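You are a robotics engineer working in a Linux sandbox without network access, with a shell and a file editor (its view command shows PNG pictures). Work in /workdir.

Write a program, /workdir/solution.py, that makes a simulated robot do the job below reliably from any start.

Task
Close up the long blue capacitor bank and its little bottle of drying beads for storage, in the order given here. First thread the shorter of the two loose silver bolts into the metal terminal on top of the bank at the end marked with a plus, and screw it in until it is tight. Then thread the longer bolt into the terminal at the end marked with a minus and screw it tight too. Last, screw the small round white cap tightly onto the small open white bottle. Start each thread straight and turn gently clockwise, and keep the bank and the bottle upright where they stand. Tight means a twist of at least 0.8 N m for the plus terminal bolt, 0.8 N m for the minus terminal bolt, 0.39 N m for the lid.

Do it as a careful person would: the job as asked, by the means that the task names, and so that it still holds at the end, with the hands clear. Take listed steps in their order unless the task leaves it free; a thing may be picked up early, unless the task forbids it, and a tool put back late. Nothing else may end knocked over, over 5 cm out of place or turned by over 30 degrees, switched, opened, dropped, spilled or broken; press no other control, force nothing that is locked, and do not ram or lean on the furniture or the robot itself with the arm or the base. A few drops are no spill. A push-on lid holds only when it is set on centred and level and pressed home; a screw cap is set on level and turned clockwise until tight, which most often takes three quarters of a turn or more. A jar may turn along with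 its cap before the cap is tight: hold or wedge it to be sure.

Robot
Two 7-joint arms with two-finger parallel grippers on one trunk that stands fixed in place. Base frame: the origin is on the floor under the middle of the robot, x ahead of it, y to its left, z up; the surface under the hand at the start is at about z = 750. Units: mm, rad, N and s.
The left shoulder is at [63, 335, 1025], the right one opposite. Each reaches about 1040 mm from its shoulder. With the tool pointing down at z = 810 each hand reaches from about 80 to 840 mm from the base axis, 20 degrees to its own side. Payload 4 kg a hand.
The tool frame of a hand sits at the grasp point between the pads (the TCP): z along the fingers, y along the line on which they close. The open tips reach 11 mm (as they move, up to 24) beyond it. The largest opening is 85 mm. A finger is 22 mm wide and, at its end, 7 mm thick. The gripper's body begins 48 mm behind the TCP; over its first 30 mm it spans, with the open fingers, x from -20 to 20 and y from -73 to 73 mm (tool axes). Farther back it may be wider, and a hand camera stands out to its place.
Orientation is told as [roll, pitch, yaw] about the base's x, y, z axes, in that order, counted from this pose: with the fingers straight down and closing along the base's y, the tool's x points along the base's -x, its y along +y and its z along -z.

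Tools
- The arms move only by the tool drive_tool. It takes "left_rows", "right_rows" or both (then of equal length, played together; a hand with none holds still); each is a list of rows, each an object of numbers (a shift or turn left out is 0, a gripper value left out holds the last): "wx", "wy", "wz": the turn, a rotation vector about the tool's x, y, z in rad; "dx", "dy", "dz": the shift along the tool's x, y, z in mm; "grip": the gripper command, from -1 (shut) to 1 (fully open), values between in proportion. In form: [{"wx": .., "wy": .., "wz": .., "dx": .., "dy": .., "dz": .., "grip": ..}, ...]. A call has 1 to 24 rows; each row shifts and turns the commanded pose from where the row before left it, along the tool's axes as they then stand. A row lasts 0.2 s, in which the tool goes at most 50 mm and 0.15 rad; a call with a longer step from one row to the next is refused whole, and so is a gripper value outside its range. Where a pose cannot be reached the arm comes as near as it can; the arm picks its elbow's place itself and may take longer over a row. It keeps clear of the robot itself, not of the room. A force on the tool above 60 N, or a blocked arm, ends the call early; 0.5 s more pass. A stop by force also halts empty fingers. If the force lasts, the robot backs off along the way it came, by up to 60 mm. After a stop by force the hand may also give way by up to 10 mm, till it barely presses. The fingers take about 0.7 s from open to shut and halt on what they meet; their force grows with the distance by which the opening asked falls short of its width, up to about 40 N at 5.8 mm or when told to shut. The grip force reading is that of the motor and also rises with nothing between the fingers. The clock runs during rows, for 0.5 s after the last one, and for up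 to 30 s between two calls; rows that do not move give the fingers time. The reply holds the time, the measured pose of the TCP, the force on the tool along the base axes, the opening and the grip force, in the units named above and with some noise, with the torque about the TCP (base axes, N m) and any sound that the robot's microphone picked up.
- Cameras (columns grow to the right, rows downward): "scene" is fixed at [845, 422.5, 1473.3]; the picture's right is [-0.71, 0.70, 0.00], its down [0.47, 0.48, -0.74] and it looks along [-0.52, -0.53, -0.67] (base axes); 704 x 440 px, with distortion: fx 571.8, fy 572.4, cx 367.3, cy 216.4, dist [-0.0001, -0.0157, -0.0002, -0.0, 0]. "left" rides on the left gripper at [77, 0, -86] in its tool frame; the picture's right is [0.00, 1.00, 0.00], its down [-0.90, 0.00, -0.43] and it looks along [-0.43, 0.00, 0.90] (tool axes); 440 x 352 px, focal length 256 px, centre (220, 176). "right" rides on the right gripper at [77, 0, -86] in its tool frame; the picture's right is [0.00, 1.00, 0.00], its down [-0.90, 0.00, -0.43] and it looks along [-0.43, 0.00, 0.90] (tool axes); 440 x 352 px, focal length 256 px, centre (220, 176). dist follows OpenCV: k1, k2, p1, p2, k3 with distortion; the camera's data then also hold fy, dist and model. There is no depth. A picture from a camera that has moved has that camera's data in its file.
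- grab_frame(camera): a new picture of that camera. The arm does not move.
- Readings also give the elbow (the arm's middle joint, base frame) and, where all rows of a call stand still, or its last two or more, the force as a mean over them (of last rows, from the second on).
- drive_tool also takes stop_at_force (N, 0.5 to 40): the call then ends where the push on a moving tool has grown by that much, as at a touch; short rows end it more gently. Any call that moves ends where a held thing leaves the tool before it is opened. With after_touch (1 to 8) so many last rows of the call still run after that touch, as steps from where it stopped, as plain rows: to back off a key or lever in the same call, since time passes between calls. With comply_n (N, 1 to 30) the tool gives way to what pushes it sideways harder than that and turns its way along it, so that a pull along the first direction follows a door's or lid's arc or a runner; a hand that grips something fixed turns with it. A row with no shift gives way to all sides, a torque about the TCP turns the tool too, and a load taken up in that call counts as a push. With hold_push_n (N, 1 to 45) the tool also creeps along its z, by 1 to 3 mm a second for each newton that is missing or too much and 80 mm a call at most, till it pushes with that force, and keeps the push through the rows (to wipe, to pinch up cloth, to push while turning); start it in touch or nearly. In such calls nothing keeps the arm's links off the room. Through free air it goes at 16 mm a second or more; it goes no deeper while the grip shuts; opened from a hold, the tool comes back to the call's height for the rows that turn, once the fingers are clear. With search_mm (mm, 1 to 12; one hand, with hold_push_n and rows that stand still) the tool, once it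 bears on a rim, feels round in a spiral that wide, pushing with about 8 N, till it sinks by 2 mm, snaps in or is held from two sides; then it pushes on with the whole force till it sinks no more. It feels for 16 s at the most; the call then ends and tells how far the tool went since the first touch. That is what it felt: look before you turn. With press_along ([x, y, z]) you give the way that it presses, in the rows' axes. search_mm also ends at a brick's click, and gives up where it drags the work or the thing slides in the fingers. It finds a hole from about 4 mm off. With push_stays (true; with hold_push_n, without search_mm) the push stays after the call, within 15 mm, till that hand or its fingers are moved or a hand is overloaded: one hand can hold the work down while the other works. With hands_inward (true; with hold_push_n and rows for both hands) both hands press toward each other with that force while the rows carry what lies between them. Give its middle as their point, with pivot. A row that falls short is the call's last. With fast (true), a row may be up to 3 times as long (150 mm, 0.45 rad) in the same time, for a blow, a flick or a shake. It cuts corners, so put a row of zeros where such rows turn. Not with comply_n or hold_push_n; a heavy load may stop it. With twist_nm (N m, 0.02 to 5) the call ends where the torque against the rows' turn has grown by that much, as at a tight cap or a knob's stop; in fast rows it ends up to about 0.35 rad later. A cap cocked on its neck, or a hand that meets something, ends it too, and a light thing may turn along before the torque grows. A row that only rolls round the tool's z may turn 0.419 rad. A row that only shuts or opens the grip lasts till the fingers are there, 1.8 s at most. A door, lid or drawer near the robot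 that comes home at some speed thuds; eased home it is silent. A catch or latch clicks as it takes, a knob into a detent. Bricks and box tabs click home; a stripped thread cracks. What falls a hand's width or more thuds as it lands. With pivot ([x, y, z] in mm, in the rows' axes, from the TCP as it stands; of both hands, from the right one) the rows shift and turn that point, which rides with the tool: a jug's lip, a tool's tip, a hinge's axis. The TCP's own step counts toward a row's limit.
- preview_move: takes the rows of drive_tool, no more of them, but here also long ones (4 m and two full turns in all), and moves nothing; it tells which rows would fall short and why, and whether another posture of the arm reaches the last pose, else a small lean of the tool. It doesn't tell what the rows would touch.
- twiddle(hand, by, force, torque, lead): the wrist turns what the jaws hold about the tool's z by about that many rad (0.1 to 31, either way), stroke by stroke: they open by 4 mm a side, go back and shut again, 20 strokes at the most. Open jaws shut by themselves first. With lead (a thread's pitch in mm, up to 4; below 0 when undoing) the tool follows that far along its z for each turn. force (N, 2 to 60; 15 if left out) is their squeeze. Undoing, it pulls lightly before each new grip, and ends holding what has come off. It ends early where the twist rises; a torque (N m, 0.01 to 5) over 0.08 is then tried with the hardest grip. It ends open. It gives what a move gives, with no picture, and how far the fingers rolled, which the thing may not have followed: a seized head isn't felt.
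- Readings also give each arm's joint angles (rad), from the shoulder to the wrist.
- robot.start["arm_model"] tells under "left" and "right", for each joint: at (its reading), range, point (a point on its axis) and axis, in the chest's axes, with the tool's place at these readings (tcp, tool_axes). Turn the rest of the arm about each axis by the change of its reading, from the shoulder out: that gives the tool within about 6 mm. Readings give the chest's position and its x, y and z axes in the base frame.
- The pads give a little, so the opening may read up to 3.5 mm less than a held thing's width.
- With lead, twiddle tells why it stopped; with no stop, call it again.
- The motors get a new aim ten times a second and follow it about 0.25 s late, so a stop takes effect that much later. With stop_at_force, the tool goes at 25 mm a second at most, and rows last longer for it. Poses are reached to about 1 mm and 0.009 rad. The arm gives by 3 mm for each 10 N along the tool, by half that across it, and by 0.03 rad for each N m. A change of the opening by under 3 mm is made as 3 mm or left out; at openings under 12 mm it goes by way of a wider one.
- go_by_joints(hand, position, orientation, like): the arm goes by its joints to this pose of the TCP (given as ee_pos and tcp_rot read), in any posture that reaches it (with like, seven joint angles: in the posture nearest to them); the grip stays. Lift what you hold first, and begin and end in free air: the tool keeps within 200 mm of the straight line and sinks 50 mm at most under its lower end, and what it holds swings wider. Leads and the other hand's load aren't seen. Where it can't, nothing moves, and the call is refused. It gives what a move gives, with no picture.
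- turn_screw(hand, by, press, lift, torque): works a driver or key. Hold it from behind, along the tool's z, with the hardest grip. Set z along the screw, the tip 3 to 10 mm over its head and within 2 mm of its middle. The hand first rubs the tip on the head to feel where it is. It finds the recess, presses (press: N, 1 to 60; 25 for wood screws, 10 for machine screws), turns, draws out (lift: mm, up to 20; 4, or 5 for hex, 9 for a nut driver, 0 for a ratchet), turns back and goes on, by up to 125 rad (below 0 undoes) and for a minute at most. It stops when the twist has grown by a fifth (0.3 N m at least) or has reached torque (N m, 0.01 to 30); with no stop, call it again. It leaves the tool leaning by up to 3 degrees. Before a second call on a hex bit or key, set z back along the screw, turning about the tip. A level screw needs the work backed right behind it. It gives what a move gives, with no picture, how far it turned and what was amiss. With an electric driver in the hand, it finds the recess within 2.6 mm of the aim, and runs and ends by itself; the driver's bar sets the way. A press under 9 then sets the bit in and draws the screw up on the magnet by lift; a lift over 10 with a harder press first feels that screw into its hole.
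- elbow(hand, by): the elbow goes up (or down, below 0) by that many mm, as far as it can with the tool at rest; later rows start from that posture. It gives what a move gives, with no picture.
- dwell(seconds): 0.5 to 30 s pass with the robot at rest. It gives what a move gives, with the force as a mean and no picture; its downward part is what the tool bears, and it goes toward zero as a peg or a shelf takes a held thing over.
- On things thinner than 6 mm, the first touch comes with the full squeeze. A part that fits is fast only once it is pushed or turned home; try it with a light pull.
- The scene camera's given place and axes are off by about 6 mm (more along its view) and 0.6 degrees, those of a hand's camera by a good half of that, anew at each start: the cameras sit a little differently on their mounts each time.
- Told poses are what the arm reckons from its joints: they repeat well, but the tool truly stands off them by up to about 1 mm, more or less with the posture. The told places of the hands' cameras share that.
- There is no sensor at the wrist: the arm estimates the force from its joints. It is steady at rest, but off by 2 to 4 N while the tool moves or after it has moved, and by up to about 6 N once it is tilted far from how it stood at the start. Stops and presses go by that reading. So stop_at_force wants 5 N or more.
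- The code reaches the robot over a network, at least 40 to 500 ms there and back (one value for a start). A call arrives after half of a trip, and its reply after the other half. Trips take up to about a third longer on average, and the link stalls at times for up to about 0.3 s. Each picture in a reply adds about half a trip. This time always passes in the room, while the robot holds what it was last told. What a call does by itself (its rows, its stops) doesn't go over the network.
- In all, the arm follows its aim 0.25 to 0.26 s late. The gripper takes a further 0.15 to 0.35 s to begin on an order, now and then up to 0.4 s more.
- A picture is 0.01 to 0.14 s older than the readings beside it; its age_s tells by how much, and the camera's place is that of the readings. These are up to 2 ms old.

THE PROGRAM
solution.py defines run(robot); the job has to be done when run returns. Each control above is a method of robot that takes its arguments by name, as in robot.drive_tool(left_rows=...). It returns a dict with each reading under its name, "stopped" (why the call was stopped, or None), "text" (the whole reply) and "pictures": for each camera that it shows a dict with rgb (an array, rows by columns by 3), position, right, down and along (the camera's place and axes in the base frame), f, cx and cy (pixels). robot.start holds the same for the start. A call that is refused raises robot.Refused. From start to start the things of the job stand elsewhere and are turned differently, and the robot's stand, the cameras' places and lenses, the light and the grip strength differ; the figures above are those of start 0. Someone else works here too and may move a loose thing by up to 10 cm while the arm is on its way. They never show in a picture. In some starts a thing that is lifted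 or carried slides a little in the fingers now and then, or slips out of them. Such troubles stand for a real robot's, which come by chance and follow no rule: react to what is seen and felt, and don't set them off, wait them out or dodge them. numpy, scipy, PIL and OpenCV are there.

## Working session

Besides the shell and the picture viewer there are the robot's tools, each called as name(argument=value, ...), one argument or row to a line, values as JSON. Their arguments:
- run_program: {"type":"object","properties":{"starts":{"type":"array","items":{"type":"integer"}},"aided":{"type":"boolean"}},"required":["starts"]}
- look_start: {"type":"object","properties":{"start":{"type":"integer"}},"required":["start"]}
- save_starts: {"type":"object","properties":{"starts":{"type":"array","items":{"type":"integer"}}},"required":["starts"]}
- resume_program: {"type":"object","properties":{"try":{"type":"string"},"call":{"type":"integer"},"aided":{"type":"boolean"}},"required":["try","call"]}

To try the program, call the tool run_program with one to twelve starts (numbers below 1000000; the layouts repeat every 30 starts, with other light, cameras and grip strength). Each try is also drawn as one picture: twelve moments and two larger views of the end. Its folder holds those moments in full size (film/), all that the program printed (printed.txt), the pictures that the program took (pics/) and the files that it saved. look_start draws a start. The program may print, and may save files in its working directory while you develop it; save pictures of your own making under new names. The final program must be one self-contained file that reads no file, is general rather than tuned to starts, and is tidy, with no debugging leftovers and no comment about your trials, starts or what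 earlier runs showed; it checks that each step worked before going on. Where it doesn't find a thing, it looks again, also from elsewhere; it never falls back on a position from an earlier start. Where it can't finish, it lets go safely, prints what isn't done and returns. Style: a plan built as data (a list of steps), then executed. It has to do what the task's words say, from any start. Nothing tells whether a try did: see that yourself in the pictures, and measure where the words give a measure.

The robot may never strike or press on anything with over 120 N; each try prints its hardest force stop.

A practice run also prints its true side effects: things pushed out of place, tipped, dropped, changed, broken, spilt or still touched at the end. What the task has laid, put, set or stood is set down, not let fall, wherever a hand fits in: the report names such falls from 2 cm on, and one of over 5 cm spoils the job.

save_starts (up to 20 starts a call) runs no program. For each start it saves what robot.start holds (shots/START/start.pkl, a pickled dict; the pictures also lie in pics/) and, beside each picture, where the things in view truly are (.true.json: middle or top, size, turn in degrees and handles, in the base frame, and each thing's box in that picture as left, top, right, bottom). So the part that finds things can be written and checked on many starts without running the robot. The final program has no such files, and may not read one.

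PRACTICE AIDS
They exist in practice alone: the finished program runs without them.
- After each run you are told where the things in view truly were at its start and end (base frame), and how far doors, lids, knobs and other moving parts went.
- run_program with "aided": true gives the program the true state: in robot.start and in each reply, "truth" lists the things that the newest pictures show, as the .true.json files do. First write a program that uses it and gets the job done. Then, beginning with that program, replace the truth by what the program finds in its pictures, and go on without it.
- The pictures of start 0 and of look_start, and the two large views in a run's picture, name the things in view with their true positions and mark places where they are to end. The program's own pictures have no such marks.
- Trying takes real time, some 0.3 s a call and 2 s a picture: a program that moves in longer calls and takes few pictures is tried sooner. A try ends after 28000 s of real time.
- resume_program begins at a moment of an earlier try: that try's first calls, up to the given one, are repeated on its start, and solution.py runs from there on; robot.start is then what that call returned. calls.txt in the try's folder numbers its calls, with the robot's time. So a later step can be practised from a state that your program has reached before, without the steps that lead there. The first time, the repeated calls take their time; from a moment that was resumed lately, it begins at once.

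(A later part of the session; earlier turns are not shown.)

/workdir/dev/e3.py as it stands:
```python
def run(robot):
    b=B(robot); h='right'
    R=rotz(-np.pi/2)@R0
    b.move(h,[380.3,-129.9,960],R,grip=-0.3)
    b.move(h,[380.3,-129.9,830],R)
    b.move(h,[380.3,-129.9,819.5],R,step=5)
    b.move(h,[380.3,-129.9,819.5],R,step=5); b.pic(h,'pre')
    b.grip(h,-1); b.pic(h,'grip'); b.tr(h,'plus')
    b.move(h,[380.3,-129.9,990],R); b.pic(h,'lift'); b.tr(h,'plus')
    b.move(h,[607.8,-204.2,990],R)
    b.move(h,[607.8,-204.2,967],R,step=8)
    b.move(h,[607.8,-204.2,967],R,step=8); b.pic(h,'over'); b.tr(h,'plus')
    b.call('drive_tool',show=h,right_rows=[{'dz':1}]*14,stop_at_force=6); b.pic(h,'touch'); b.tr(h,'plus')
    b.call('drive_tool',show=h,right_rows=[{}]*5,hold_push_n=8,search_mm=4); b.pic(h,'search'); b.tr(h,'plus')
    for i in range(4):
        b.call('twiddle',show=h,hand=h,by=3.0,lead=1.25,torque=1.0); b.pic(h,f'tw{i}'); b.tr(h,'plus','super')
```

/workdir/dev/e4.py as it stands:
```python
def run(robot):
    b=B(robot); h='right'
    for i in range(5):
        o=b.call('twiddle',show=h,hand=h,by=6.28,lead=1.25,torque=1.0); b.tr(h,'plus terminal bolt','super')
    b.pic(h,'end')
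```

```bash
cd /workdir/dev; grep -n twiddle e3.py e4.py e7.py e11.py | cut -c1-220; for f in e11 e12 e13 e14 e30 e31 e32 e33; do echo "#### $f"; tail -22 $f.py | cut -c1-200; done | head -150
```

```text
e3.py:16:        b.call('twiddle',show=h,hand=h,by=3.0,lead=1.25,torque=1.0); b.pic(h,f'tw{i}'); b.tr(h,'plus','super')
e4.py:4:        o=b.call('twiddle',show=h,hand=h,by=6.28,lead=1.25,torque=1.0); b.tr(h,'plus terminal bolt','super')
e7.py:25:    b.call('twiddle',show=h,hand=h,by=2.0,lead=1.25,torque=0.9,force=60); b.tr(h,'plus terminal bolt','super')
e11.py:19:    b.call('twiddle',show=h,hand=h,by=1.0,torque=0.9,force=60); print(yaw())
#### e11
def run(robot):
    b=B(robot); h='right'
    def go(z,yaw=None):
        R=rotz(b.last['right_tcp_rot'][2] if yaw is None else yaw)@R0
        b.move(h,[608.7,-207.8,z],R,step=6,show=False);b.move(h,[608.7,-207.8,z],R,step=6,show=False)
    def yaw():
        T={t['name']:t for t in robot.grab_frame(camera='right')['truth']}
        return [T[n]['yaw'] for n in('plus terminal bolt','supercapacitor bank') if n in T]
    b.call('drive_tool',right_rows=[{'grip':0.0}])
    for tw in (0.03,0.06,0.1,0.15,0.2):
        go(975,-1.05); o=b.call('drive_tool',right_rows=[{'wz':0.05}]*12,twist_nm=tw); print('free',tw,(o['stopped'] or '-')[:20])
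        if not o['stopped']: break
    go(916,-1.05); b.call('drive_tool',show=h,right_rows=[{'grip':-1},{},{}])
    for i in range(24):
        o=b.call('drive_tool',right_rows=[{'wz':0.015}])
        print('yaw %.1f'%np.degrees(o['right_tcp_rot'][2]),'Tz',o['right_wrist_torque'][2],o['right_contact_force'],o['right_opening'],yaw() if i%2 else '')
    b.call('drive_tool',show=h,right_rows=[{'grip':0.0}])
    go(916,-1.05)
    b.call('twiddle',show=h,hand=h,by=1.0,torque=0.9,force=60); print(yaw())
#### e12
def run(robot):
    b=B(robot); t0=time.time()
    o=b.call('drive_tool',left_rows=[{'grip':-1},{},{}],right_rows=[{'grip':-1},{},{}])
    print('GRIP',o['left_grasp_force'],o['right_grasp_force'],o['left_opening'],o['right_opening'])
#### e13
        b.call('drive_tool',left_rows=a+[{}]*(n-len(a)),right_rows=c+[{}]*(n-len(c)))
    def pic(c,tag):
        o=b.pic(c,tag)
        for t in o['truth']: T[t['name']]=t
    both([380,300,1100],[380,-200,1100]); pic('left','l0'); pic('right','r0')
    both([520,300,1100],[520,-200,1100]); pic('left','l1'); pic('right','r1')
    both([400,330,1100],[400,20,1100]); pic('right','r2')
    pickle.dump(T,open('truth.pkl','wb'))
    out=[]
    for h,o in(('left',[400,-350,1100]),('right',[400,350,1100])):
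        b.move('right' if h=='left' else 'left',o,R0,show=False)
        c=np.array(T['lid']['centre'])
        b.move(h,[c[0],c[1],1000],R0,show=False); pic(h,h+'cap1000')
        c=np.array(T['lid']['centre'])
        b.move(h,[c[0],c[1],830],R0,show=False); pic(h,h+'cap830')
        c=np.array(T['lid']['centre'])
        b.move(h,[c[0],c[1],777],R0,step=15,grip=0.1,show=False,stop_at_force=10)
        o=b.call('drive_tool',**{h+'_rows':[{'grip':-1},{},{}]}); out.append((o[h+'_grasp_force'],o[h+'_opening']))
        b.call('drive_tool',**{h+'_rows':[{'grip':0.1}]})
        b.move(h,[c[0],c[1],1000],R0,show=False)
        o=b.call('drive_tool',**{h+'_rows':[{'grip':-1},{},{}]}); out.append(o[h+'_grasp_force'])
    print('GRIP',out)
#### e14
    b.move('right',[608.7,-207.8,985],RA,step=10)
    b.call('go_by_joints',show='left',hand='left',position=list(pre+[0,0,60]),orientation=list(rpy_of(R)),like=list(q))
    b.move('left',pre,R,grip=0.0); b.pic('left','pre'); b.pic('scene','s0')
    b.move('left',p+[0,0,6],R,step=10,stop_at_force=10); b.pic('left','near')
    b.call('drive_tool',show='left',left_rows=b.rows('left',b.pose('left')[0]-[0,0,12],R,1),stop_at_force=6)
    b.move('left',b.pose('left')[0]+[0,0,1],R)
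    b.grip('left',-1); b.pic('left','grip'); b.pic('right','r2')
    b.move('right',[608.7,-207.8,925],RA,step=4,stop_at_force=6); b.show('left'); b.pic('left','a925')
    b.call('drive_tool',show='right',right_rows=[{'dz':1}]*20,stop_at_force=6); b.show('left');b.pic('left','atouch')
    b.move('right',b.pose('right')[0]+[0,0,1],RA); b.show('left')
    b.grip('right',-1); b.show('left'); b.pic('left','agrip'); b.pic('right','ragrip'); b.pic('scene','s1')
    def row(h,d):
        p,R=b.pose(h); w=R.T@[0,0,-d]; s=R.T@((rotz(-d)-np.eye(3))@(p-c))
        return dict(zip(['wx','wy','wz','dx','dy','dz'],map(float,[*w,*s])))
    def tz(h): return b.last[h+'_wrist_torque'][2]+np.cross(b.pose(h)[0]-c,b.last[h+'_contact_force'])[2]/1000
    def rep():
        o=robot.grab_frame(camera='right'); T={t['name']:t for t in o['truth']}
        print('Tl %.2f Tr %.2f sum %.2f'%(tz('left'),tz('right'),tz('left')+tz('right')),'yaw',b.last['left_tcp_rot'][2],b.last['right_tcp_rot'][2],'F',b.last['left_contact_force'],b.last['right_conta
    rep()
    for i in range(14):
        b.call('drive_tool',left_rows=[row('left',0.02)]*2,right_rows=[row('right',0.02)]*2); rep()
    b.call('drive_tool',left_rows=[{'grip':-0.1}],right_rows=[{'grip':-0.1}]); rep()
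#### e30
    view=turner.view()
    mouth,_=self.sight(view,'bottle',mouth,6,*MOUTH_AXES)
    cap,_=self.sight(view,'cap',turner.position+turner.axes@held,5,CAP_RADIUS)
    say('held',held,(cap-turner.position)@turner.axes); held=(cap-turner.position)@turner.axes
    turner.move(mouth+(CAP_HEIGHT+5)*UP-axes@held,axes,step=25,within=0.5,stop_at_force=10)
    st(turner,'over'); tr(self,turner.name,'lid','bottle')
    say('touch',turner.lower(20)); st(turner,'touch'); tr(self,turner.name,'lid','bottle')
    return stance,mouth
def run(robot):
    job=Job(robot); hook(job,robot)
    T=truth_places(job)
    for a in job.arms: a.swing_upright(*job.berth(a))
    job.calibrate('left'); job.calibrate('right')
    stance,mouth=cap_bottle(job); t,h=stance.turner,stance.holder
    for k in range(7):
        for i in range(3):
            stopped=t.drive(t.rows_about(mouth,np.pi/6,step=0.1)+[{}]*2,hold_push_n=6,twist_nm=0.45)
            st(t,f'{k} {i}'); say('    twist',t.twist(mouth),h.twist(mouth),h.opening); tr(job,t.name,'lid','bottle')
            if stopped: break
        if stopped: break
        t.grip(42); z=t.position[2]
        t.move(at_height(mouth,z),pointing(stance.turner_angle),within=0.7); t.grip(0); st(t,'regrip')
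#### e31
def run(robot):
    job=Job(robot); hook(job,robot); a=job.left
    a.swing_upright(*job.berth(a))
    a.swing_to(np.array([373.,380,1074]),pointing(-QUARTER,np.radians(10)),np.array([-1.17,0.69,-0.6,1.84,-0.71,1.64,2.4]))
    def probe(dip,roll,op,z0):
        ax=pointing(-QUARTER,np.radians(dip))@turn(np.radians(roll)*UP)
        a.grip(op)
        a.move(np.array([373.,380,850]),ax)
        a.move(np.array([373.,380,z0]),ax,within=1.0,stop_at_force=8)
        t=a.drive([row(-1.5*UP@a.axes)]*60,stop_at_force=5)
        a.drive([{}]*3)
        say(dip,roll,op,t,'h',a.position[2]-750,np.degrees(np.arcsin(-a.axes[2,2])),a.read('contact_force'),a.read('wrist_torque'))
        a.move(a.position+40*UP)
    for d in (3,7,10,15,20,30): probe(d,0,50,815)
    for d in (10,): probe(d,-30,50,825); probe(d,-60,50,835)
    for op in (30,64):
        for d in (5,20,35,50): probe(d,-90,op,835)
#### e32
def run(robot):
    job=Job(robot); L,R=job.arms
    t,h=(L,R) if L.position[2]>R.position[2] else (R,L)
    def yaw():
        T={x['name']:x for x in robot.grab_frame(camera=t.name)['truth']}
        return [(T[n]['yaw'],T[n]['centre']) for n in('lid','silica gel bottle') if n in T]
    c=t.position.copy(); a0=t.angle
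    t.grip(42); t.move(c,pointing(a0+1.2),within=0.7); t.grip(0); say('shut',t.twist(c),h.twist(c),t.read('grasp_force'),yaw())
    for i in range(24):
        t.drive(t.rows_about(c,0.04,step=0.05)+[{}]*2)
        say(round(np.degrees(t.angle),1),'T',t.twist(c),h.twist(c),t.opening,h.opening,'F',t.read('contact_force'),h.read('contact_force'),yaw(),extra(job.link.readings))
    t.grip(42); say('open',t.twist(c),h.twist(c),yaw())
#### e33
def run(robot):
    job=Job(robot); hook(job,robot); job.survey(); D={'survey':[(a.name,p) for a,p in job.views],'close':[]}
    try: T=truth_places(job)
    except KeyError as e:
        print('missing',e); D['raw']=[o.get('truth') for o in job.raw]; pickle.dump(D,open('data.pkl','wb')); return
    D['T']=T; D['places']=dict(job.places); n=len(job.raw)
    try:
        job.calibrate('left'); job.calibrate('right')
        D['cal']=[(list(o['pictures'])[0],list(o['pictures'].values())[0]) for o in job.raw[n:]]
        D['err']={a.name:a.camera_error for a in job.arms}
        for name in ('short bolt','long bolt','plus','minus','bottle'):
            p=job.places[name]; arm=job.left if p[1]>0 else job.right
            job.park(job.other(arm))
            for side in (-1,1):
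                a=arm.facing(p)+side*QUARTER
                q=at_height(p-15*heading(a),job.floor(p,p)+25)
                job.travel(arm,q,pointing(a))
                D['close'].append((name,arm.name,arm.view().picture))
    except Setback as e: print('SETBACK',e)
    D['T2']=truth_places(job)
    pickle.dump(D,open('data.pkl','wb'))
```

```bash
cd /workdir/runs; ls -d 00* 01* | tr '\n' ' '; echo; for f in e5 e6 e7 e8 e9 e10; do echo "#### $f"; tail -25 ../dev/$f.py | cut -c1-190; done
```

```text
003_start0 004_start0 005_start0 006_start0 007_start0 008_start0 009_start0 010_start0 011_start0 012_start0 013_start0 014_start31 014_start32 014_start33 014_start34 014_start35 014_start36 015_start0 015_start1 015_start2 015_start3 015_start4 015_start5 015_start6 015_start7 015_start8 015_start9 016_start0 017_start0 017_start5 018_start6 019_start6 
#### e5
def run(robot):
    b=B(robot); h='right'
    R=rotz(np.radians(-58.0))@R0
    p=[608.7,-207.8,955.5]
    b.move(h,[608.7,-207.8,975],b.pose(h)[1],grip=-0.3)
    n=9; b.call('drive_tool',show=h,right_rows=[{'wz':-(np.radians(-58)+2*np.pi-b.last['right_tcp_rot'][2])/12}]*12)
    b.move(h,[608.7,-207.8,975],R)
    b.move(h,p,R,step=6); b.move(h,p,R,step=6); b.pic(h,'pre'); b.tr(h,'plus terminal bolt','super')
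    b.grip(h,-1)
    for i in range(22):
        b.call('drive_tool',show=h,right_rows=[{'wz':0.1}]*2+[{}]*2)
        if i%3==2: b.tr(h,'plus terminal bolt','super')
#### e6
def run(robot):
    b=B(robot); h='right'
    def back():
        b.grip(h,0.0)
        a=b.last['right_joint angles'][6]; n=max(1,int(np.ceil(abs(1.3-a)/0.4)))
        b.call('drive_tool',right_rows=[{'wz':-(1.3-a)/n}]*n)
    def trial(tag,z,rate=0.1):
        print('=====',tag)
        R=rotz(b.last['right_tcp_rot'][2])@R0
        b.move(h,[608.7,-207.8,z],R,step=6,show=False);b.move(h,[608.7,-207.8,z],R,step=6,show=False)
        b.grip(h,-1)
        for tw in (0.4,0.6,0.8,1.0):
            o=b.call('drive_tool',show=h,right_rows=[{'wz':rate}]*int(min(24,1.1/rate)),twist_nm=tw)
            if not o['stopped']: break
            b.call('drive_tool',right_rows=[{'grip':0.0},{'wz':-0.1},{'grip':-1},{}])
        b.tr(h,'plus terminal bolt','super')
        back()
    trial('hex',955.5)
    trial('flange',945)
    trial('washer',918.5)
#### e7
def run(robot):
    b=B(robot); h='right'
    def back(g=0.0):
        b.call('drive_tool',right_rows=[{'grip':g}])
        a=b.last['right_joint angles'][6]; n=max(1,int(np.ceil(abs(1.3-a)/0.4)))
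        b.call('drive_tool',right_rows=[{'wz':-(1.3-a)/n}]*n)
    def go(z,yaw=None):
        R=rotz(b.last['right_tcp_rot'][2] if yaw is None else yaw)@R0
        b.move(h,[608.7,-207.8,z],R,step=6,show=False);b.move(h,[608.7,-207.8,z],R,step=6,show=False)
    def peak(tag,z,ths,rate=0.1,ang=0.8,**k):
        print('=====',tag)
        for tw in ths:
            go(z,-1.05); b.call('drive_tool',right_rows=[{'grip':-1},{},{}])
            op=b.last['right_opening']
            o=b.call('drive_tool',right_rows=[{'wz':rate}]*int(min(24,np.ceil(ang/rate))),twist_nm=tw,**k)
            print('  th',tw,'op',op,'->',o['right_opening'],'yaw',o['right_tcp_rot'][2],'Tz',o['right_wrist_torque'][2],'F',o['right_contact_force'],(o['stopped'] or '-')[:20])
            b.call('drive_tool',right_rows=[{'grip':0.0}])
            if not o['stopped']: break
        b.tr(h,'plus terminal bolt','super')
    peak('hex slow',955.5,(0.45,0.5,0.55,0.6,0.7),0.04)
    peak('hex quick',955.5,(0.5,0.55,0.6,0.7,0.8,0.9),0.4)
    peak('flange',945,(0.1,0.15,0.2,0.25,0.3,0.35,0.4),0.1)
    peak('washer',916,(0.2,0.3,0.4,0.5,0.6,0.8),0.1)
    go(955.5,-1.05)
    b.call('twiddle',show=h,hand=h,by=2.0,lead=1.25,torque=0.9,force=60); b.tr(h,'plus terminal bolt','super')
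#### e8
def run(robot):
    b=B(robot); h='right'
    def go(z,yaw=None):
        R=rotz(b.last['right_tcp_rot'][2] if yaw is None else yaw)@R0
        b.move(h,[608.7,-207.8,z],R,step=6,show=False);b.move(h,[608.7,-207.8,z],R,step=6,show=False)
    print('=== hex + press')
    for tw in (0.5,0.6,0.7,0.8):
        go(956,-1.2); b.call('drive_tool',right_rows=[{'grip':-1},{},{}])
        b.call('drive_tool',show=h,right_rows=[{}]*8,hold_push_n=45)
        o=b.call('drive_tool',show=h,right_rows=[{'wz':0.05}]*14,twist_nm=tw,hold_push_n=45)
        b.tr(h,'plus terminal bolt','super')
        b.call('drive_tool',right_rows=[{'dz':-4}]*3+[{'grip':0.0}])
        if not o['stopped']: break
    go(975,-1.2)
    print('=== tips on washer + flange')
    for tw in (0.5,0.6,0.7,0.8):
        go(922,-1.2); b.call('drive_tool',right_rows=[{'grip':-1},{},{}])
        b.call('drive_tool',show=h,right_rows=[{}]*8,hold_push_n=45)
        o=b.call('drive_tool',show=h,right_rows=[{'wz':0.05}]*14,twist_nm=tw,hold_push_n=45)
        b.tr(h,'plus terminal bolt','super')
        b.call('drive_tool',right_rows=[{'dz':-4}]*3+[{'grip':0.0}])
        if not o['stopped']: break
    b.pic('scene','s')
#### e9
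def run(robot):
    b=B(robot); st=dict(robot.start); print('arm_model' in st)
    st=pickle.load(open('/workdir/shots/0/start.pkl','rb')) if 'arm_model' not in st else st
    L=Arm(st,'left'); c=np.array([608.7,-207.8,894.])
    az=np.radians(-25); g=np.radians(15); R=side(az,g); u=np.array([np.cos(az),np.sin(az),0])
    corner=c+u*5+[0,0,-2.8]; p=corner-R@[-11,0,23.5]
    pre=p-u*90+[0,0,25]
    q=L.best(pre,R); print(q,L.fk(q)[2][3])
    yawA=az
    b.move('right',[608.7,-207.8,956],rotz(-1.2)@R0,step=6)
    b.call('go_by_joints',show='left',hand='left',position=list(pre+[0,0,60]),orientation=list(rpy_of(R)),like=list(q))
    b.move('left',pre,R,grip=0.05); b.pic('left','pre'); b.pic('scene','s0')
    print(robot.preview_move(left_rows=b.rows('left',p,R,10))['text'])
    b.move('left',p+[0,0,6],R,step=10,stop_at_force=10); b.pic('left','near'); b.pic('scene','s1'); b.pic('right','r1')
    b.call('drive_tool',show='left',left_rows=b.rows('left',b.pose('left')[0]-[0,0,12],R,1),stop_at_force=6);b.pic('left','touch')
    b.grip('left',-1); b.pic('left','grip'); b.pic('right','r2')
#### e10
def run(robot):
    b=B(robot); c=np.array([608.7,-207.8,894.])
    b.call('drive_tool',show='right',right_rows=[{'wz':-0.15},{'grip':-1},{},{}])
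    def row(h,d):
        p,R=b.pose(h); w=R.T@[0,0,-d]; s=R.T@((rotz(-d)-np.eye(3))@(p-c))
        return dict(zip(['wx','wy','wz','dx','dy','dz'],map(float,[*w,*s])))
    def tz(h): return b.last[h+'_wrist_torque'][2]+np.cross(b.pose(h)[0]-c,b.last[h+'_contact_force'])[2]/1000
    def rep():
        o=robot.grab_frame(camera='left'); T={t['name']:t for t in o['truth']}
        print('Tl %.2f Tr %.2f sum %.2f'%(tz('left'),tz('right'),tz('left')+tz('right')),'yaw',b.last['left_tcp_rot'][2],b.last['right_tcp_rot'][2],'F',b.last['left_contact_force'],b.last['r
    rep()
    for i in range(18):
        b.call('drive_tool',left_rows=[row('left',0.02)]*2,right_rows=[row('right',0.02)]*2); rep()
    b.call('drive_tool',left_rows=[{'grip':0.05}],right_rows=[{'grip':-0.3}]); rep()
```

```bash
cd /workdir/runs; for r in 005 007 011 016; do echo "### $r"; cut -c1-200 ${r}_start0/printed.txt | head -42; done
```

```text
### 005
move->[ 380.3 -129.9  960. ] t 3.2 r [379.7, -129.5, 960.0] [-0.005, -0.002, -1.569] F [-0.4, -0.7, -1.6] T [-0.02, -0.11, 0.0] op 29.2 0.0 q7 0.84 stop None
move->[ 380.3 -129.9  830. ] t 4.5 r [381.1, -130.2, 830.3] [0.0, 0.002, -1.569] F [0.1, 0.1, -1.6] T [0.06, -0.01, 0.01] op 29.2 0.1 q7 0.689 stop None
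move->[ 380.3 -129.9  819.5] t 5.8 r [381.2, -129.7, 819.8] [0.003, 0.003, -1.571] F [-0.2, -1.0, 0.3] T [0.17, -0.08, 0.05] op 29.2 0.1 q7 0.672 stop None
move->[ 380.3 -129.9  819.5] t 6.8 r [379.7, -129.6, 818.8] [0.003, 0.003, -1.571] F [-1.1, -1.1, -0.2] T [0.2, -0.26, 0.04] op 29.2 0.0 q7 0.668 stop None
drive_tool t 9.0 r [380.1, -128.8, 820.6] [-0.002, -0.002, -1.571] F [0.4, -1.6, 3.5] T [0.28, -0.04, 0.03] op 13.2 39.8 q7 0.67 stop None
      truth plus terminal bolt [380.0, -130.0, 776.0] 80.0 0 None
      truth plus terminal nut [380.0, -130.0, 765.0] None None 90.0
      truth plus spring washer [380.0, -130.0, 761.0] None None 0.3
      truth plus terminal washer [380.0, -130.0, 758.0] None None -0.2
move->[ 380.3 -129.9  990. ] t 11.2 r [379.2, -130.4, 989.1] [0.002, -0.002, -1.577] F [0.5, -1.3, -2.1] T [0.11, 0.13, 0.01] op 13.2 39.5 q7 0.852 stop None
      truth plus terminal bolt [379.0, -131.0, 944.0] 80.0 0 None
      truth plus terminal nut [379.0, -131.0, 933.0] None None 90.0
      truth plus spring washer [379.0, -131.0, 929.0] None None 0.3
      truth plus terminal washer [379.0, -131.0, 927.0] None None -0.2
move->[ 607.8 -204.2  990. ] t 13.9 r [607.5, -203.9, 989.2] [0.0, -0.002, -1.569] F [-0.8, 0.0, -1.6] T [-0.02, -0.21, -0.03] op 13.2 39.7 q7 1.178 stop None
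move->[ 607.8 -204.2  967. ] t 15.2 r [608.2, -204.0, 967.4] [0.0, 0.0, -1.569] F [0.7, -0.6, -1.3] T [0.13, 0.06, 0.03] op 13.2 40.1 q7 1.171 stop None
move->[ 607.8 -204.2  967. ] t 16.2 r [608.2, -204.0, 967.4] [0.0, 0.0, -1.569] F [0.7, -0.5, -1.2] T [0.12, 0.06, 0.04] op 13.2 40.1 q7 1.171 stop None
      truth plus terminal bolt [608.0, -205.0, 922.0] 80.0 1 None
      truth plus terminal nut [608.0, -204.0, 912.0] None None 90.0
      truth plus spring washer [608.0, -204.0, 907.0] None None 0.3
      truth plus terminal washer [608.0, -204.0, 905.0] None None -0.2
drive_tool t 19.0 r [608.2, -203.4, 964.3] [0.0, 0.0, -1.569] F [-0.3, 0.5, -0.9] T [0.01, 0.02, -0.04] op 13.2 39.9 q7 1.169 stop stopped in row 8 (right hand): the force on the tool changed by as mu
   >> ["stopped in row 8 (right hand): the force on the tool changed by as much as was asked; the commanded pose now lies on the row's line, as far along as the tool got"]
      truth plus terminal bolt [608.0, -204.0, 919.0] 80.0 0 None
      truth plus terminal nut [608.0, -204.0, 908.0] None None 90.0
      truth plus spring washer [608.0, -204.0, 904.0] None None 0.3
      truth plus terminal washer [608.0, -204.0, 901.0] None None -0.2
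drive_tool t 37.0 r [609.3, -207.1, 963.4] [0.005, 0.012, -1.586] F [0.5, 3.0, 6.6] T [0.15, 0.14, 0.0] op 12.8 39.9 q7 1.166 stop None
   >> ['the right tool went since the first touch: [1.2, -3.6, -0.6]']
      truth plus terminal bolt [609.0, -208.0, 919.0] 77.0 0 None
      truth plus terminal nut [609.0, -208.0, 908.0] None None 90.0
      truth plus spring washer [609.0, -208.0, 903.0] None None 0.3
      truth plus terminal washer [609.0, -208.0, 901.0] None None -0.2
twiddle t 46.7 r [608.2, -211.4, 957.8] [-0.009, -0.002, 1.688] F [2.1, -1.6, -1.2] T [0.11, 0.06, -0.03] op 20.0 1.1 q7 -1.518 stop None
   >> ['fingers rolled: 3.002', 'strokes: 2']
      truth supercapacitor bank [571.0, -53.0, 821.0] 104.0 0 None
      truth plus terminal bolt [609.0, -208.0, 918.0] -95.0 0 None
      truth plus terminal nut [609.0, -208.0, 907.0] None None 90.0
      truth plus spring washer [609.0, -208.0, 903.0] None None 0.3
      truth plus terminal washer [609.0, -208.0, 901.0] None None -0.2
twiddle t 65.4 r [608.3, -208.3, 957.8] [-0.003, -0.005, 0.78] F [0.3, -0.9, -0.6] T [0.05, 0.04, 0.02] op 26.0 0.1 q7 -2.337 stop None
   >> ['fingers rolled: 3.002', 'strokes: 3']
### 007
move->[ 608.7 -207.8  975. ] t 242.7 r [608.9, -207.5, 975.3] [-0.037, 0.001, 1.055] F [0.1, -1.2, -0.6] T [0.15, -0.05, -0.07] op 30.0 0.0 q7 -2.107 stop None
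drive_tool t 247.3 r [608.6, -207.9, 974.9] [0.017, -0.033, -1.009] F [0.4, -1.1, -0.8] T [0.12, 0.04, 0.0] op 30.0 0.1 q7 1.372 stop None
move->[ 608.7 -207.8  975. ] t 248.2 r [608.7, -207.2, 975.3] [0.002, 0.0, -1.011] F [-0.4, -0.9, -1.2] T [0.05, -0.1, -0.05] op 30.0 0.1 q7 1.395 stop None
move->[ 608.7 -207.8  955.5] t 249.7 r [608.9, -208.3, 955.1] [0.0, -0.002, -1.023] F [0.8, -1.7, -0.1] T [0.3, 0.06, -0.04] op 30.0 0.0 q7 1.372 stop None
move->[ 608.7 -207.8  955.5] t 250.8 r [608.4, -207.4, 956.3] [-0.002, 0.0, -1.006] F [-0.1, -2.2, -0.3] T [0.41, -0.06, 0.0] op 30.0 0.0 q7 1.388 stop None
      truth supercapacitor bank [571.0, -54.0, 821.0] 104.0 0 None
      truth plus terminal bolt [609.0, -208.0, 911.0] 110.0 0 None
drive_tool t 253.2 r [608.2, -207.7, 956.5] [-0.002, -0.002, -1.006] F [-0.7, -3.1, -0.9] T [0.42, 0.01, -0.01] op 12.8 39.5 q7 1.388 stop None
drive_tool t 254.7 r [608.2, -207.4, 956.5] [-0.002, 0.0, -1.199] F [1.2, -1.7, -2.1] T [0.29, 0.08, 0.32] op 13.2 39.1 q7 1.213 stop None
drive_tool t 256.2 r [608.5, -207.7, 956.5] [-0.004, 0.002, -1.396] F [-0.2, -1.0, -1.2] T [0.15, -0.19, 0.4] op 14.4 40.1 q7 1.03 stop None
drive_tool t 257.7 r [609.1, -208.2, 956.6] [-0.004, 0.002, -1.597] F [-0.8, -1.0, -2.0] T [0.09, -0.17, 0.14] op 14.8 39.8 q7 0.852 stop None
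      truth supercapacitor bank [571.0, -54.0, 821.0] 104.0 0 None
      truth plus terminal bolt [609.0, -208.0, 911.0] 101.0 0 None
drive_tool t 259.5 r [609.1, -207.8, 956.6] [-0.002, 0.0, -1.805] F [-0.7, -2.0, -0.9] T [0.19, -0.12, 0.01] op 14.8 39.2 q7 0.665 stop None
drive_tool t 261.0 r [609.2, -207.8, 956.6] [-0.002, 0.0, -2.011] F [-0.1, 0.4, -0.5] T [-0.01, -0.13, -0.17] op 14.0 39.3 q7 0.471 stop None
drive_tool t 262.5 r [609.1, -208.1, 956.6] [-0.005, 0.0, -2.206] F [-0.7, -0.2, -0.5] T [-0.03, -0.24, 0.07] op 13.2 39.8 q7 0.3 stop None
      truth supercapacitor bank [571.0, -54.0, 821.0] 104.0 0 None
      truth plus terminal bolt [609.0, -208.0, 911.0] 101.0 0 None
drive_tool t 264.3 r [609.4, -207.9, 956.6] [-0.005, 0.0, -2.393] F [1.7, -0.3, -1.1] T [-0.04, 0.02, 0.33] op 14.0 40.3 q7 0.134 stop None
drive_tool t 265.9 r [609.2, -208.0, 956.6] [0.0, -0.005, -2.6] F [-0.5, -0.5, -1.7] T [0.04, -0.11, 0.13] op 14.8 39.6 q7 -0.051 stop None
drive_tool t 267.4 r [609.3, -208.0, 956.6] [0.0, -0.005, -2.803] F [-0.3, 0.1, -1.2] T [-0.04, -0.12, 0.1] op 14.8 39.6 q7 -0.239 stop None
      truth supercapacitor bank [571.0, -54.0, 821.0] 104.0 0 None
      truth plus terminal bolt [609.0, -208.0, 911.0] 101.0 0 None
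drive_tool t 269.2 r [609.4, -208.1, 956.6] [-0.003, -0.005, -3.007] F [0.7, -1.5, -1.0] T [0.17, 0.13, -0.07] op 14.4 39.9 q7 -0.415 stop None
drive_tool t 270.7 r [609.2, -208.0, 956.6] [0.0, -0.007, 3.073] F [-1.8, -2.8, -1.2] T [0.09, 0.07, -0.13] op 13.2 39.9 q7 -0.597 stop None
drive_tool t 272.3 r [609.2, -208.0, 956.6] [0.002, -0.002, 2.887] F [1.6, -2.8, -0.4] T [-0.02, -0.03, 0.28] op 14.0 40.0 q7 -0.773 stop None
      truth supercapacitor bank [571.0, -54.0, 821.0] 104.0 0 None
      truth plus terminal bolt [609.0, -208.0, 911.0] 101.0 0 None
drive_tool t 274.1 r [608.8, -207.9, 956.6] [0.002, -0.003, 2.684] F [-1.9, -4.1, -1.1] T [0.17, -0.11, 0.21] op 14.8 39.8 q7 -0.951 stop None
drive_tool t 275.6 r [608.6, -207.7, 956.6] [0.002, -0.004, 2.483] F [-1.9, -0.7, -1.2] T [0.04, -0.28, 0.11] op 14.8 39.9 q7 -1.126 stop None
drive_tool t 277.1 r [609.3, -208.1, 956.6] [0.005, -0.005, 2.273] F [1.2, -2.2, -1.4] T [0.24, 0.01, -0.07] op 14.4 40.0 q7 -1.309 stop None
      truth supercapacitor bank [571.0, -54.0, 821.0] 104.0 0 None
      truth plus terminal bolt [609.0, -208.0, 911.0] 101.0 0 None
drive_tool t 279.0 r [609.2, -208.1, 956.6] [0.004, 0.0, 2.07] F [0.4, -1.3, -1.0] T [0.02, 0.0, -0.21] op 13.6 39.9 q7 -1.504 stop None
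drive_tool t 280.5 r [609.1, -207.8, 956.6] [0.003, 0.0, 1.888] F [0.0, -0.7, -1.1] T [-0.09, -0.12, 0.31] op 13.6 39.7 q7 -1.663 stop None
drive_tool t 282.1 r [609.0, -207.9, 956.6] [0.001, -0.002, 1.686] F [1.0, -0.7, -0.9] T [-0.02, -0.15, 0.24] op 14.4 39.4 q7 -1.841 stop None
      truth supercapacitor bank [571.0, -54.0, 821.0] 104.0 0 None
      truth plus terminal bolt [609.0, -208.0, 911.0] 101.0 0 None
drive_tool t 283.9 r [609.1, -207.7, 956.6] [0.005, 0.004, 1.478] F [0.0, -0.6, -1.5] T [0.03, -0.11, 0.07] op 14.8 39.8 q7 -2.023 stop None
drive_tool t 285.4 r [609.1, -208.0, 956.6] [0.003, 0.002, 1.281] F [-1.3, -2.6, -1.5] T [0.24, -0.19, 0.03] op 14.8 39.4 q7 -2.196 stop None
drive_tool t 286.9 r [609.1, -207.4, 956.5] [0.004, 0.002, 1.07] F [0.0, -1.4, -1.2] T [-0.06, -0.1, -0.15] op 14.0 39.1 q7 -2.393 stop None
      truth supercapacitor bank [571.0, -54.0, 821.0] 104.0 0 None
### 011
True
[ 1.01324265  0.83302366 -0.13219385  1.98696789 -0.75673948 -1.12383968
  0.3044809 ] [ 228.91642048   69.04825614 1308.5105388 ]
move->[ 608.7 -207.8  956. ] t 252.1 r [609.3, -207.3, 956.7] [0.0, 0.0, -1.204] F [0.6, -1.1, -0.5] T [0.16, 0.0, 0.05] op 30.0 0.1 q7 1.21 stop None
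go_by_joints t 260.7 l [513.4, -163.9, 992.4] [-0.016, 1.311, 2.688] F [2.5, 0.8, 1.3] T [-0.04, 0.29, -0.28] op 85.2 0.1 q7 0.424 stop None
move->[ 513.7 -163.5  932.9] t 261.9 l [514.1, -163.6, 933.7] [0.021, 1.311, 2.723] F [0.6, 2.4, 1.1] T [-0.23, 0.35, -0.38] op 45.2 0.0 q7 0.297 stop None
every row is in reach
move->[ 595.2 -201.5  913.9] t 267.2 l [595.6, -200.9, 913.5] [-0.024, 1.304, 2.69] F [0.3, 2.0, 2.0] T [-0.2, 0.33, -0.37] op 45.2 0.1 q7 0.377 stop None
drive_tool t 271.6 l [595.8, -201.6, 904.5] [0.004, 1.307, 2.709] F [0.6, 0.1, 4.0] T [0.04, 0.44, -0.01] op 45.2 0.1 q7 0.349 stop stopped in row 12 (left hand): the force on the tool changed by as m
   >> ["stopped in row 12 (left hand): the force on the tool changed by as much as was asked; the commanded pose now lies on the row's line, as far along as the tool got"]
drive_tool t 273.9 l [595.6, -201.6, 904.7] [0.006, 1.307, 2.709] F [0.6, 0.4, 3.3] T [-0.03, 0.45, -0.17] op 27.6 39.9 q7 0.349 stop None
### 016
[ 1.40137881  1.17545592  0.21831578  1.10763582  1.32939295  1.26912026
 -2.23885011] [ 130.88440591  -52.41866761 1185.64474534]
move->[ 608.7 -207.8  985. ] t 253.6 r [609.0, -207.5, 984.8] [0.0, 0.0, -1.398] F [-0.4, -0.1, -2.0] T [0.0, -0.11, -0.07] op 38.0 0.0 q7 1.059 stop None
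go_by_joints t 268.1 l [524.7, -222.3, 991.1] [-0.002, 1.401, -2.967] F [2.3, 0.2, 2.3] T [-0.2, 0.41, -0.05] op 85.2 0.1 q7 -2.142 stop None
move->[ 524.8 -222.6  931.1] t 269.8 l [524.0, -222.8, 930.7] [-0.016, 1.393, -2.986] F [1.9, -0.4, 3.5] T [-0.09, 0.62, 0.16] op 42.4 0.0 q7 -2.234 stop None
move->[ 593.7 -210.4  912.1] t 274.1 l [594.3, -210.9, 912.6] [-0.016, 1.393, -2.986] F [-0.7, 0.3, 2.1] T [-0.09, 0.35, -0.1] op 42.4 0.1 q7 -2.222 stop None
drive_tool t 277.3 l [594.0, -211.1, 905.6] [0.019, 1.398, -2.948] F [-0.4, -0.3, 5.3] T [-0.17, 0.62, 0.02] op 42.4 0.0 q7 -2.234 stop stopped in row 11 (left hand): the force on the tool changed by 
   >> ["stopped in row 11 (left hand): the force on the tool changed by as much as was asked; the commanded pose now lies on the row's line, as far along as the tool got"]
move->[ 594.  -211.1  906.6] t 278.2 l [594.7, -210.3, 906.4] [0.024, 1.396, -2.943] F [0.0, -1.0, 4.0] T [-0.15, 0.58, 0.17] op 42.4 0.1 q7 -2.236 stop None
drive_tool t 280.1 l [594.1, -210.4, 907.0] [0.022, 1.396, -2.943] F [0.0, 2.9, 4.6] T [-0.2, 0.66, 0.01] op 27.6 40.1 q7 -2.234 stop None
move->[ 608.7 -207.8  925. ] t 284.5 r [609.2, -207.6, 924.7] [0.0, 0.0, -1.395] F [0.3, -1.1, -1.7] T [0.08, -0.03, -0.02] op 38.0 0.0 q7 1.014 stop None
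 t 284.5 l [594.1, -210.4, 907.0] [0.022, 1.396, -2.943] F [0.0, 3.1, 4.7] T [-0.19, 0.67, 0.03] op 27.6 39.8 q7 -2.234 stop None
drive_tool t 289.3 r [609.0, -207.4, 910.7] [0.0, 0.0, -1.395] F [-0.5, -1.4, -0.4] T [0.03, -0.08, 0.01] op 38.0 0.0 q7 1.004 stop stopped in row 19 (right hand): the force on the tool changed by as 
   >> ["stopped in row 19 (right hand): the force on the tool changed by as much as was asked; the commanded pose now lies on the row's line, as far along as the tool got"]
 t 289.3 l [594.1, -210.4, 907.1] [0.024, 1.396, -2.941] F [0.7, 1.5, 4.5] T [-0.18, 0.65, 0.02] op 27.6 40.2 q7 -2.236 stop stopped in row 19 (right hand): the force on the tool changed by as much as
   >> ["stopped in row 19 (right hand): the force on the tool changed by as much as was asked; the commanded pose now lies on the row's line, as far along as the tool got"]
move->[ 609.  -207.4  911.7] t 290.5 r [609.0, -207.5, 912.0] [0.0, 0.0, -1.395] F [-0.6, -0.9, -1.6] T [0.03, -0.11, 0.0] op 38.0 0.0 q7 1.005 stop None
 t 290.5 l [594.1, -210.4, 907.0] [0.024, 1.396, -2.941] F [0.9, 0.7, 4.5] T [-0.2, 0.65, 0.02] op 27.6 39.8 q7 -2.236 stop None
drive_tool t 292.2 r [608.7, -207.6, 912.2] [-0.001, 0.0, -1.395] F [-2.4, -0.7, -1.3] T [-0.07, -0.07, -0.05] op 27.6 39.6 q7 1.005 stop None
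 t 292.2 l [594.2, -210.3, 907.0] [0.024, 1.396, -2.941] F [0.7, 0.3, 4.3] T [-0.16, 0.63, 0.06] op 27.6 39.4 q7 -2.236 stop None
Tl 0.06 Tr -0.05 sum 0.01 yaw -2.941 -1.395 F [0.7, 0.3, 4.3] [-2.4, -0.7, -1.3] op 27.6 27.6 [(109.0, [609.0, -208.0, 911.0]), (104.0, [571.0, -54.0, 821.0])] None
Tl 0.39 Tr 0.07 sum 0.46 yaw -2.979 -1.431 F [2.3, -1.8, 2.4] [-3.4, -0.9, -1.9] op 27.6 27.6 [(107.0, [609.0, -208.0, 911.0]), (104.0, [571.0, -54.0, 821.0])] None
Tl 0.41 Tr 0.07 sum 0.48 yaw -3.017 -1.473 F [0.5, -1.8, 3.8] [-2.8, -0.3, -0.6] op 27.6 27.6 [(105.0, [609.0, -208.0, 911.0]), (104.0, [571.0, -54.0, 821.0])] None
Tl 0.18 Tr 0.20 sum 0.38 yaw -3.058 -1.513 F [0.5, -0.6, 2.9] [-2.7, 0.0, -1.2] op 27.6 27.6 [(103.0, [609.0, -208.0, 911.0]), (104.0, [571.0, -54.0, 821.0])] None
Tl 0.69 Tr 0.15 sum 0.84 yaw -3.092 -1.548 F [1.5, -3.9, 4.0] [-0.6, -0.1, -1.5] op 27.6 27.6 [(101.0, [609.0, -208.0, 911.0]), (104.0, [571.0, -54.0, 821.0])] None
Tl 0.37 Tr 0.23 sum 0.60 yaw -3.128 -1.585 F [1.9, -1.6, 3.1] [0.0, -0.9, -1.3] op 27.6 27.6 [(99.0, [609.0, -208.0, 911.0]), (104.0, [571.0, -54.0, 821.0])] None
Tl 0.67 Tr 0.31 sum 0.98 yaw 3.116 -1.626 F [1.8, -3.0, 2.5] [-0.1, -1.1, -1.0] op 27.6 27.6 [(96.0, [609.0, -208.0, 911.0]), (104.0, [571.0, -54.0, 821.0])] None
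Tl 0.57 Tr 0.35 sum 0.92 yaw 3.079 -1.663 F [3.5, -2.8, 4.0] [0.5, -0.4, -1.4] op 27.6 27.6 [(94.0, [609.0, -208.0, 911.0]), (104.0, [571.0, -54.0, 821.0])] None
Tl 0.61 Tr 0.47 sum 1.08 yaw 3.037 -1.705 F [3.3, -3.5, 3.1] [0.7, -0.6, -1.6] op 27.6 27.6 [(93.0, [608.0, -208.0, 911.0]), (104.0, [571.0, -54.0, 821.0])] None
Tl 0.76 Tr 0.54 sum 1.30 yaw 3.01 -1.742 F [2.9, -4.2, 1.4] [-2.4, 0.7, -1.7] op 27.6 27.6 [(91.0, [609.0, -208.0, 911.0]), (104.0, [571.0, -54.0, 821.0])] None
Tl 0.45 Tr 0.55 sum 1.00 yaw 2.964 -1.776 F [-0.6, -2.0, 2.2] [-1.4, -1.4, -1.4] op 27.6 27.6 [(90.0, [608.0, -208.0, 911.0]), (104.0, [571.0, -53.0, 821.0])] None
Tl 0.66 Tr 0.58 sum 1.24 yaw 2.936 -1.817 F [1.3, -3.8, 0.5] [-1.4, -0.7, -1.7] op 27.6 27.6 [(89.0, [608.0, -208.0, 911.0]), (104.0, [571.0, -53.0, 821.0])] None
Tl 0.30 Tr 0.41 sum 0.71 yaw 2.904 -1.862 F [0.9, -2.3, 1.9] [-3.2, -1.3, -1.4] op 26.8 27.6 [(88.0, [608.0, -208.0, 911.0]), (104.0, [571.0, -53.0, 821.0])] None
Tl 0.35 Tr 0.38 sum 0.73 yaw 2.841 -1.904 F [1.1, -1.6, 3.1] [-3.1, -1.4, -1.4] op 26.8 28.0 [(88.0, [608.0, -208.0, 911.0]), (104.0, [571.0, -53.0, 821.0])] None
Tl 0.37 Tr 0.29 sum 0.66 yaw 2.797 -1.949 F [2.6, -3.3, 3.4] [-2.3, 0.1, -0.8] op 26.8 28.0 [(88.0, [608.0, -208.0, 911.0]), (104.0, [571.0, -53.0, 821.0])] None
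Tl -0.05 Tr -0.03 sum -0.08 yaw 2.796 -1.96 F [0.5, 0.7, 3.6] [0.9, -0.7, -1.5] op 38.0 38.4 [(88.0, [608.0, -208.0, 911.0]), (104.0, [571.0, -53.0, 821.0])] None
```

```bash
cd /workdir/runs; for r in 009 010 013; do echo "### $r"; cut -c1-170 ${r}_start0/printed.txt | grep -v -E "supercap|>>" | head -46; done
```

```text
### 009
===== hex slow
  th 0.45 op 12.8 -> 13.6 yaw -1.246 Tz 0.14 F [0.0, -0.8, -0.3] stopped in row 6 (ri
  th 0.5 op 13.6 -> 14.8 yaw -1.85 Tz 0.2 F [1.2, -1.5, 2.1] -
      truth plus terminal bolt [609.0, -208.0, 911.0] 101.0 0 None
===== hex quick
  th 0.5 op 13.6 -> 14.8 yaw -1.847 Tz 0.0 F [2.4, -0.3, 1.4] -
      truth plus terminal bolt [609.0, -208.0, 911.0] 101.0 0 None
===== flange
  th 0.1 op 17.2 -> 16.4 yaw -1.073 Tz -0.21 F [-0.6, -0.9, -1.0] stopped in row 2 (ri
  th 0.15 op 17.2 -> 17.2 yaw -1.105 Tz -0.19 F [-1.0, -1.1, -1.6] stopped in row 2 (ri
  th 0.2 op 17.2 -> 17.2 yaw -1.482 Tz -0.23 F [-1.3, -0.9, -0.5] stopped in row 5 (ri
  th 0.25 op 17.2 -> 17.2 yaw -1.248 Tz -0.05 F [-0.7, -0.3, -1.4] stopped in row 3 (ri
  th 0.3 op 17.2 -> 16.4 yaw -1.384 Tz -0.23 F [-0.9, -0.9, -1.1] stopped in row 4 (ri
  th 0.35 op 17.2 -> 16.8 yaw -1.84 Tz 0.1 F [-0.4, 0.8, -0.6] -
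      truth plus terminal bolt [609.0, -208.0, 911.0] 101.0 0 None
===== washer
  th 0.2 op 28.0 -> 28.0 yaw -1.073 Tz -0.24 F [-0.9, 0.5, -1.6] stopped in row 2 (ri
  th 0.3 op 28.0 -> 27.6 yaw -1.075 Tz -0.2 F [0.6, 1.7, -1.0] stopped in row 2 (ri
  th 0.4 op 16.8 -> 17.2 yaw -1.232 Tz -0.18 F [-0.3, -0.1, -1.5] stopped in row 3 (ri
  th 0.5 op 28.0 -> 27.6 yaw -1.24 Tz -0.35 F [0.0, -1.0, -1.2] stopped in row 3 (ri
  th 0.6 op 28.0 -> 27.6 yaw -1.84 Tz 0.38 F [0.4, -0.7, -1.3] -
      truth plus terminal bolt [609.0, -208.0, 911.0] 98.0 0 None
twiddle t 372.9 r [609.6, -208.4, 956.5] [-0.007, 0.0, -3.051] F [-0.9, -1.4, -1.2] T [0.18, -0.15, 0.01] op 20.8 0.1 q7 -0.15 stop None
      truth plus terminal bolt [609.0, -208.0, 911.0] 98.0 0 None
### 010
=== hex + press
drive_tool t 256.9 r [608.5, -208.2, 955.8] [0.012, -0.01, -1.19] F [-8.0, -6.5, 44.8] T [-0.08, 0.29, 0.27] op 13.6 40.2 q7 1.215 stop None
drive_tool t 261.3 r [607.7, -209.9, 955.6] [0.014, -0.002, -1.894] F [-10.5, -9.5, 44.9] T [0.08, 0.45, 0.04] op 14.8 39.9 q7 0.59 stop None
      truth plus terminal bolt [609.0, -208.0, 911.0] 100.0 0 None
=== tips on washer + flange
drive_tool t 275.2 r [609.3, -207.4, 919.7] [0.023, -0.009, -1.197] F [-8.1, -6.7, 43.3] T [0.15, -0.03, -0.13] op 17.2 38.2 q7 1.189 stop None
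drive_tool t 278.0 r [609.6, -207.8, 919.2] [0.014, -0.009, -1.4] F [-2.0, 0.0, 1.4] T [-0.09, 0.04, -0.12] op 16.8 38.4 q7 1.014 stop stopped in row 5 (right hand): the 
      truth plus terminal bolt [609.0, -208.0, 911.0] 101.0 0 None
drive_tool t 286.8 r [608.8, -207.9, 919.7] [0.019, -0.005, -1.203] F [-8.2, -6.8, 44.0] T [0.13, 0.02, 0.03] op 17.2 38.1 q7 1.201 stop None
drive_tool t 291.0 r [609.0, -208.9, 919.2] [0.008, -0.002, -1.622] F [-3.3, -2.8, 2.0] T [0.21, 0.15, -0.11] op 16.8 38.6 q7 0.838 stop stopped in row 10 (right hand): t
      truth plus terminal bolt [609.0, -208.0, 911.0] 100.0 0 None
drive_tool t 299.9 r [609.7, -207.7, 919.2] [0.016, -0.013, -1.208] F [-9.2, -5.4, 44.1] T [0.18, 0.15, 0.06] op 16.8 39.0 q7 1.204 stop None
drive_tool t 306.2 r [609.8, -210.2, 919.2] [0.014, -0.002, -1.885] F [-10.2, -8.3, 45.0] T [-0.19, 0.2, 0.6] op 16.4 39.0 q7 0.613 stop None
      truth plus terminal bolt [610.0, -209.0, 911.0] 100.0 0 None
### 013
free 0.03 stopped in row 4 (ri
free 0.06 -
drive_tool t 266.3 r [608.9, -208.1, 916.1] [-0.002, 0.0, -1.054] F [-2.5, -1.8, -1.0] T [-0.07, -0.12, -0.05] op 27.6 39.7 q7 1.318 stop None
yaw -60.9 Tz -0.02 [-0.8, -1.0, -1.5] 27.6 
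yaw -61.8 Tz 0.0 [-1.1, -1.7, -1.2] 27.6 [109.0, 104.0]
yaw -62.8 Tz -0.01 [0.0, -1.8, -1.0] 27.6 
yaw -63.4 Tz 0.03 [1.1, -1.3, -0.1] 27.6 [107.0, 104.0]
yaw -64.2 Tz 0.1 [0.4, -1.1, -1.0] 27.6 
yaw -64.9 Tz 0.14 [0.2, -1.1, -1.6] 27.6 [105.0, 104.0]
yaw -65.5 Tz 0.2 [1.1, -1.5, -1.4] 27.6 
yaw -66.5 Tz 0.24 [1.2, -1.4, -0.2] 27.6 [104.0, 104.0]
yaw -67.4 Tz 0.3 [-0.1, -2.0, -0.7] 27.6 
yaw -68.1 Tz 0.33 [0.4, -1.5, -0.9] 27.6 [102.0, 104.0]
yaw -68.9 Tz 0.37 [0.3, -0.6, -0.7] 27.6 
yaw -69.6 Tz 0.45 [0.0, -0.8, -0.9] 27.6 [101.0, 104.0]
yaw -70.3 Tz 0.44 [0.6, -0.7, -0.6] 27.6 
yaw -71.4 Tz 0.47 [-0.1, -0.6, -0.6] 27.6 [100.0, 104.0]
yaw -72.0 Tz 0.52 [0.2, -0.8, -1.1] 27.6 
yaw -73.0 Tz 0.51 [-0.3, 0.0, -2.1] 27.6 [99.0, 104.0]
yaw -73.5 Tz 0.53 [0.4, -0.9, -1.8] 27.6 
yaw -74.5 Tz 0.51 [0.9, -1.1, -2.0] 27.6 [99.0, 104.0]
yaw -75.5 Tz 0.58 [0.7, 0.1, -2.1] 27.6 
yaw -76.3 Tz 0.56 [0.8, 0.3, -2.0] 27.6 [98.0, 104.0]
yaw -77.1 Tz 0.54 [1.0, -0.2, -2.0] 28.0 
yaw -78.1 Tz 0.55 [0.2, -1.1, -1.6] 28.0 [98.0, 104.0]
yaw -79.4 Tz 0.29 [-1.4, -0.5, -0.4] 28.0 
yaw -80.1 Tz 0.32 [0.4, -1.1, 2.3] 28.0 [98.0, 104.0]
drive_tool t 294.1 r [608.1, -207.3, 919.9] [0.003, -0.005, -1.405] F [0.2, -0.9, -2.2] T [0.02, 0.01, -0.07] op 42.8 0.0 q7 0.998 stop None
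twiddle t 305.1 r [608.8, -207.7, 920.5] [-0.002, 0.002, -2.051] F [-0.4, -1.3, -1.2] T [0.12, -0.1, -0.02] op 41.6 0.1 q7 0.592 stop None
[98.0, 104.0]
```

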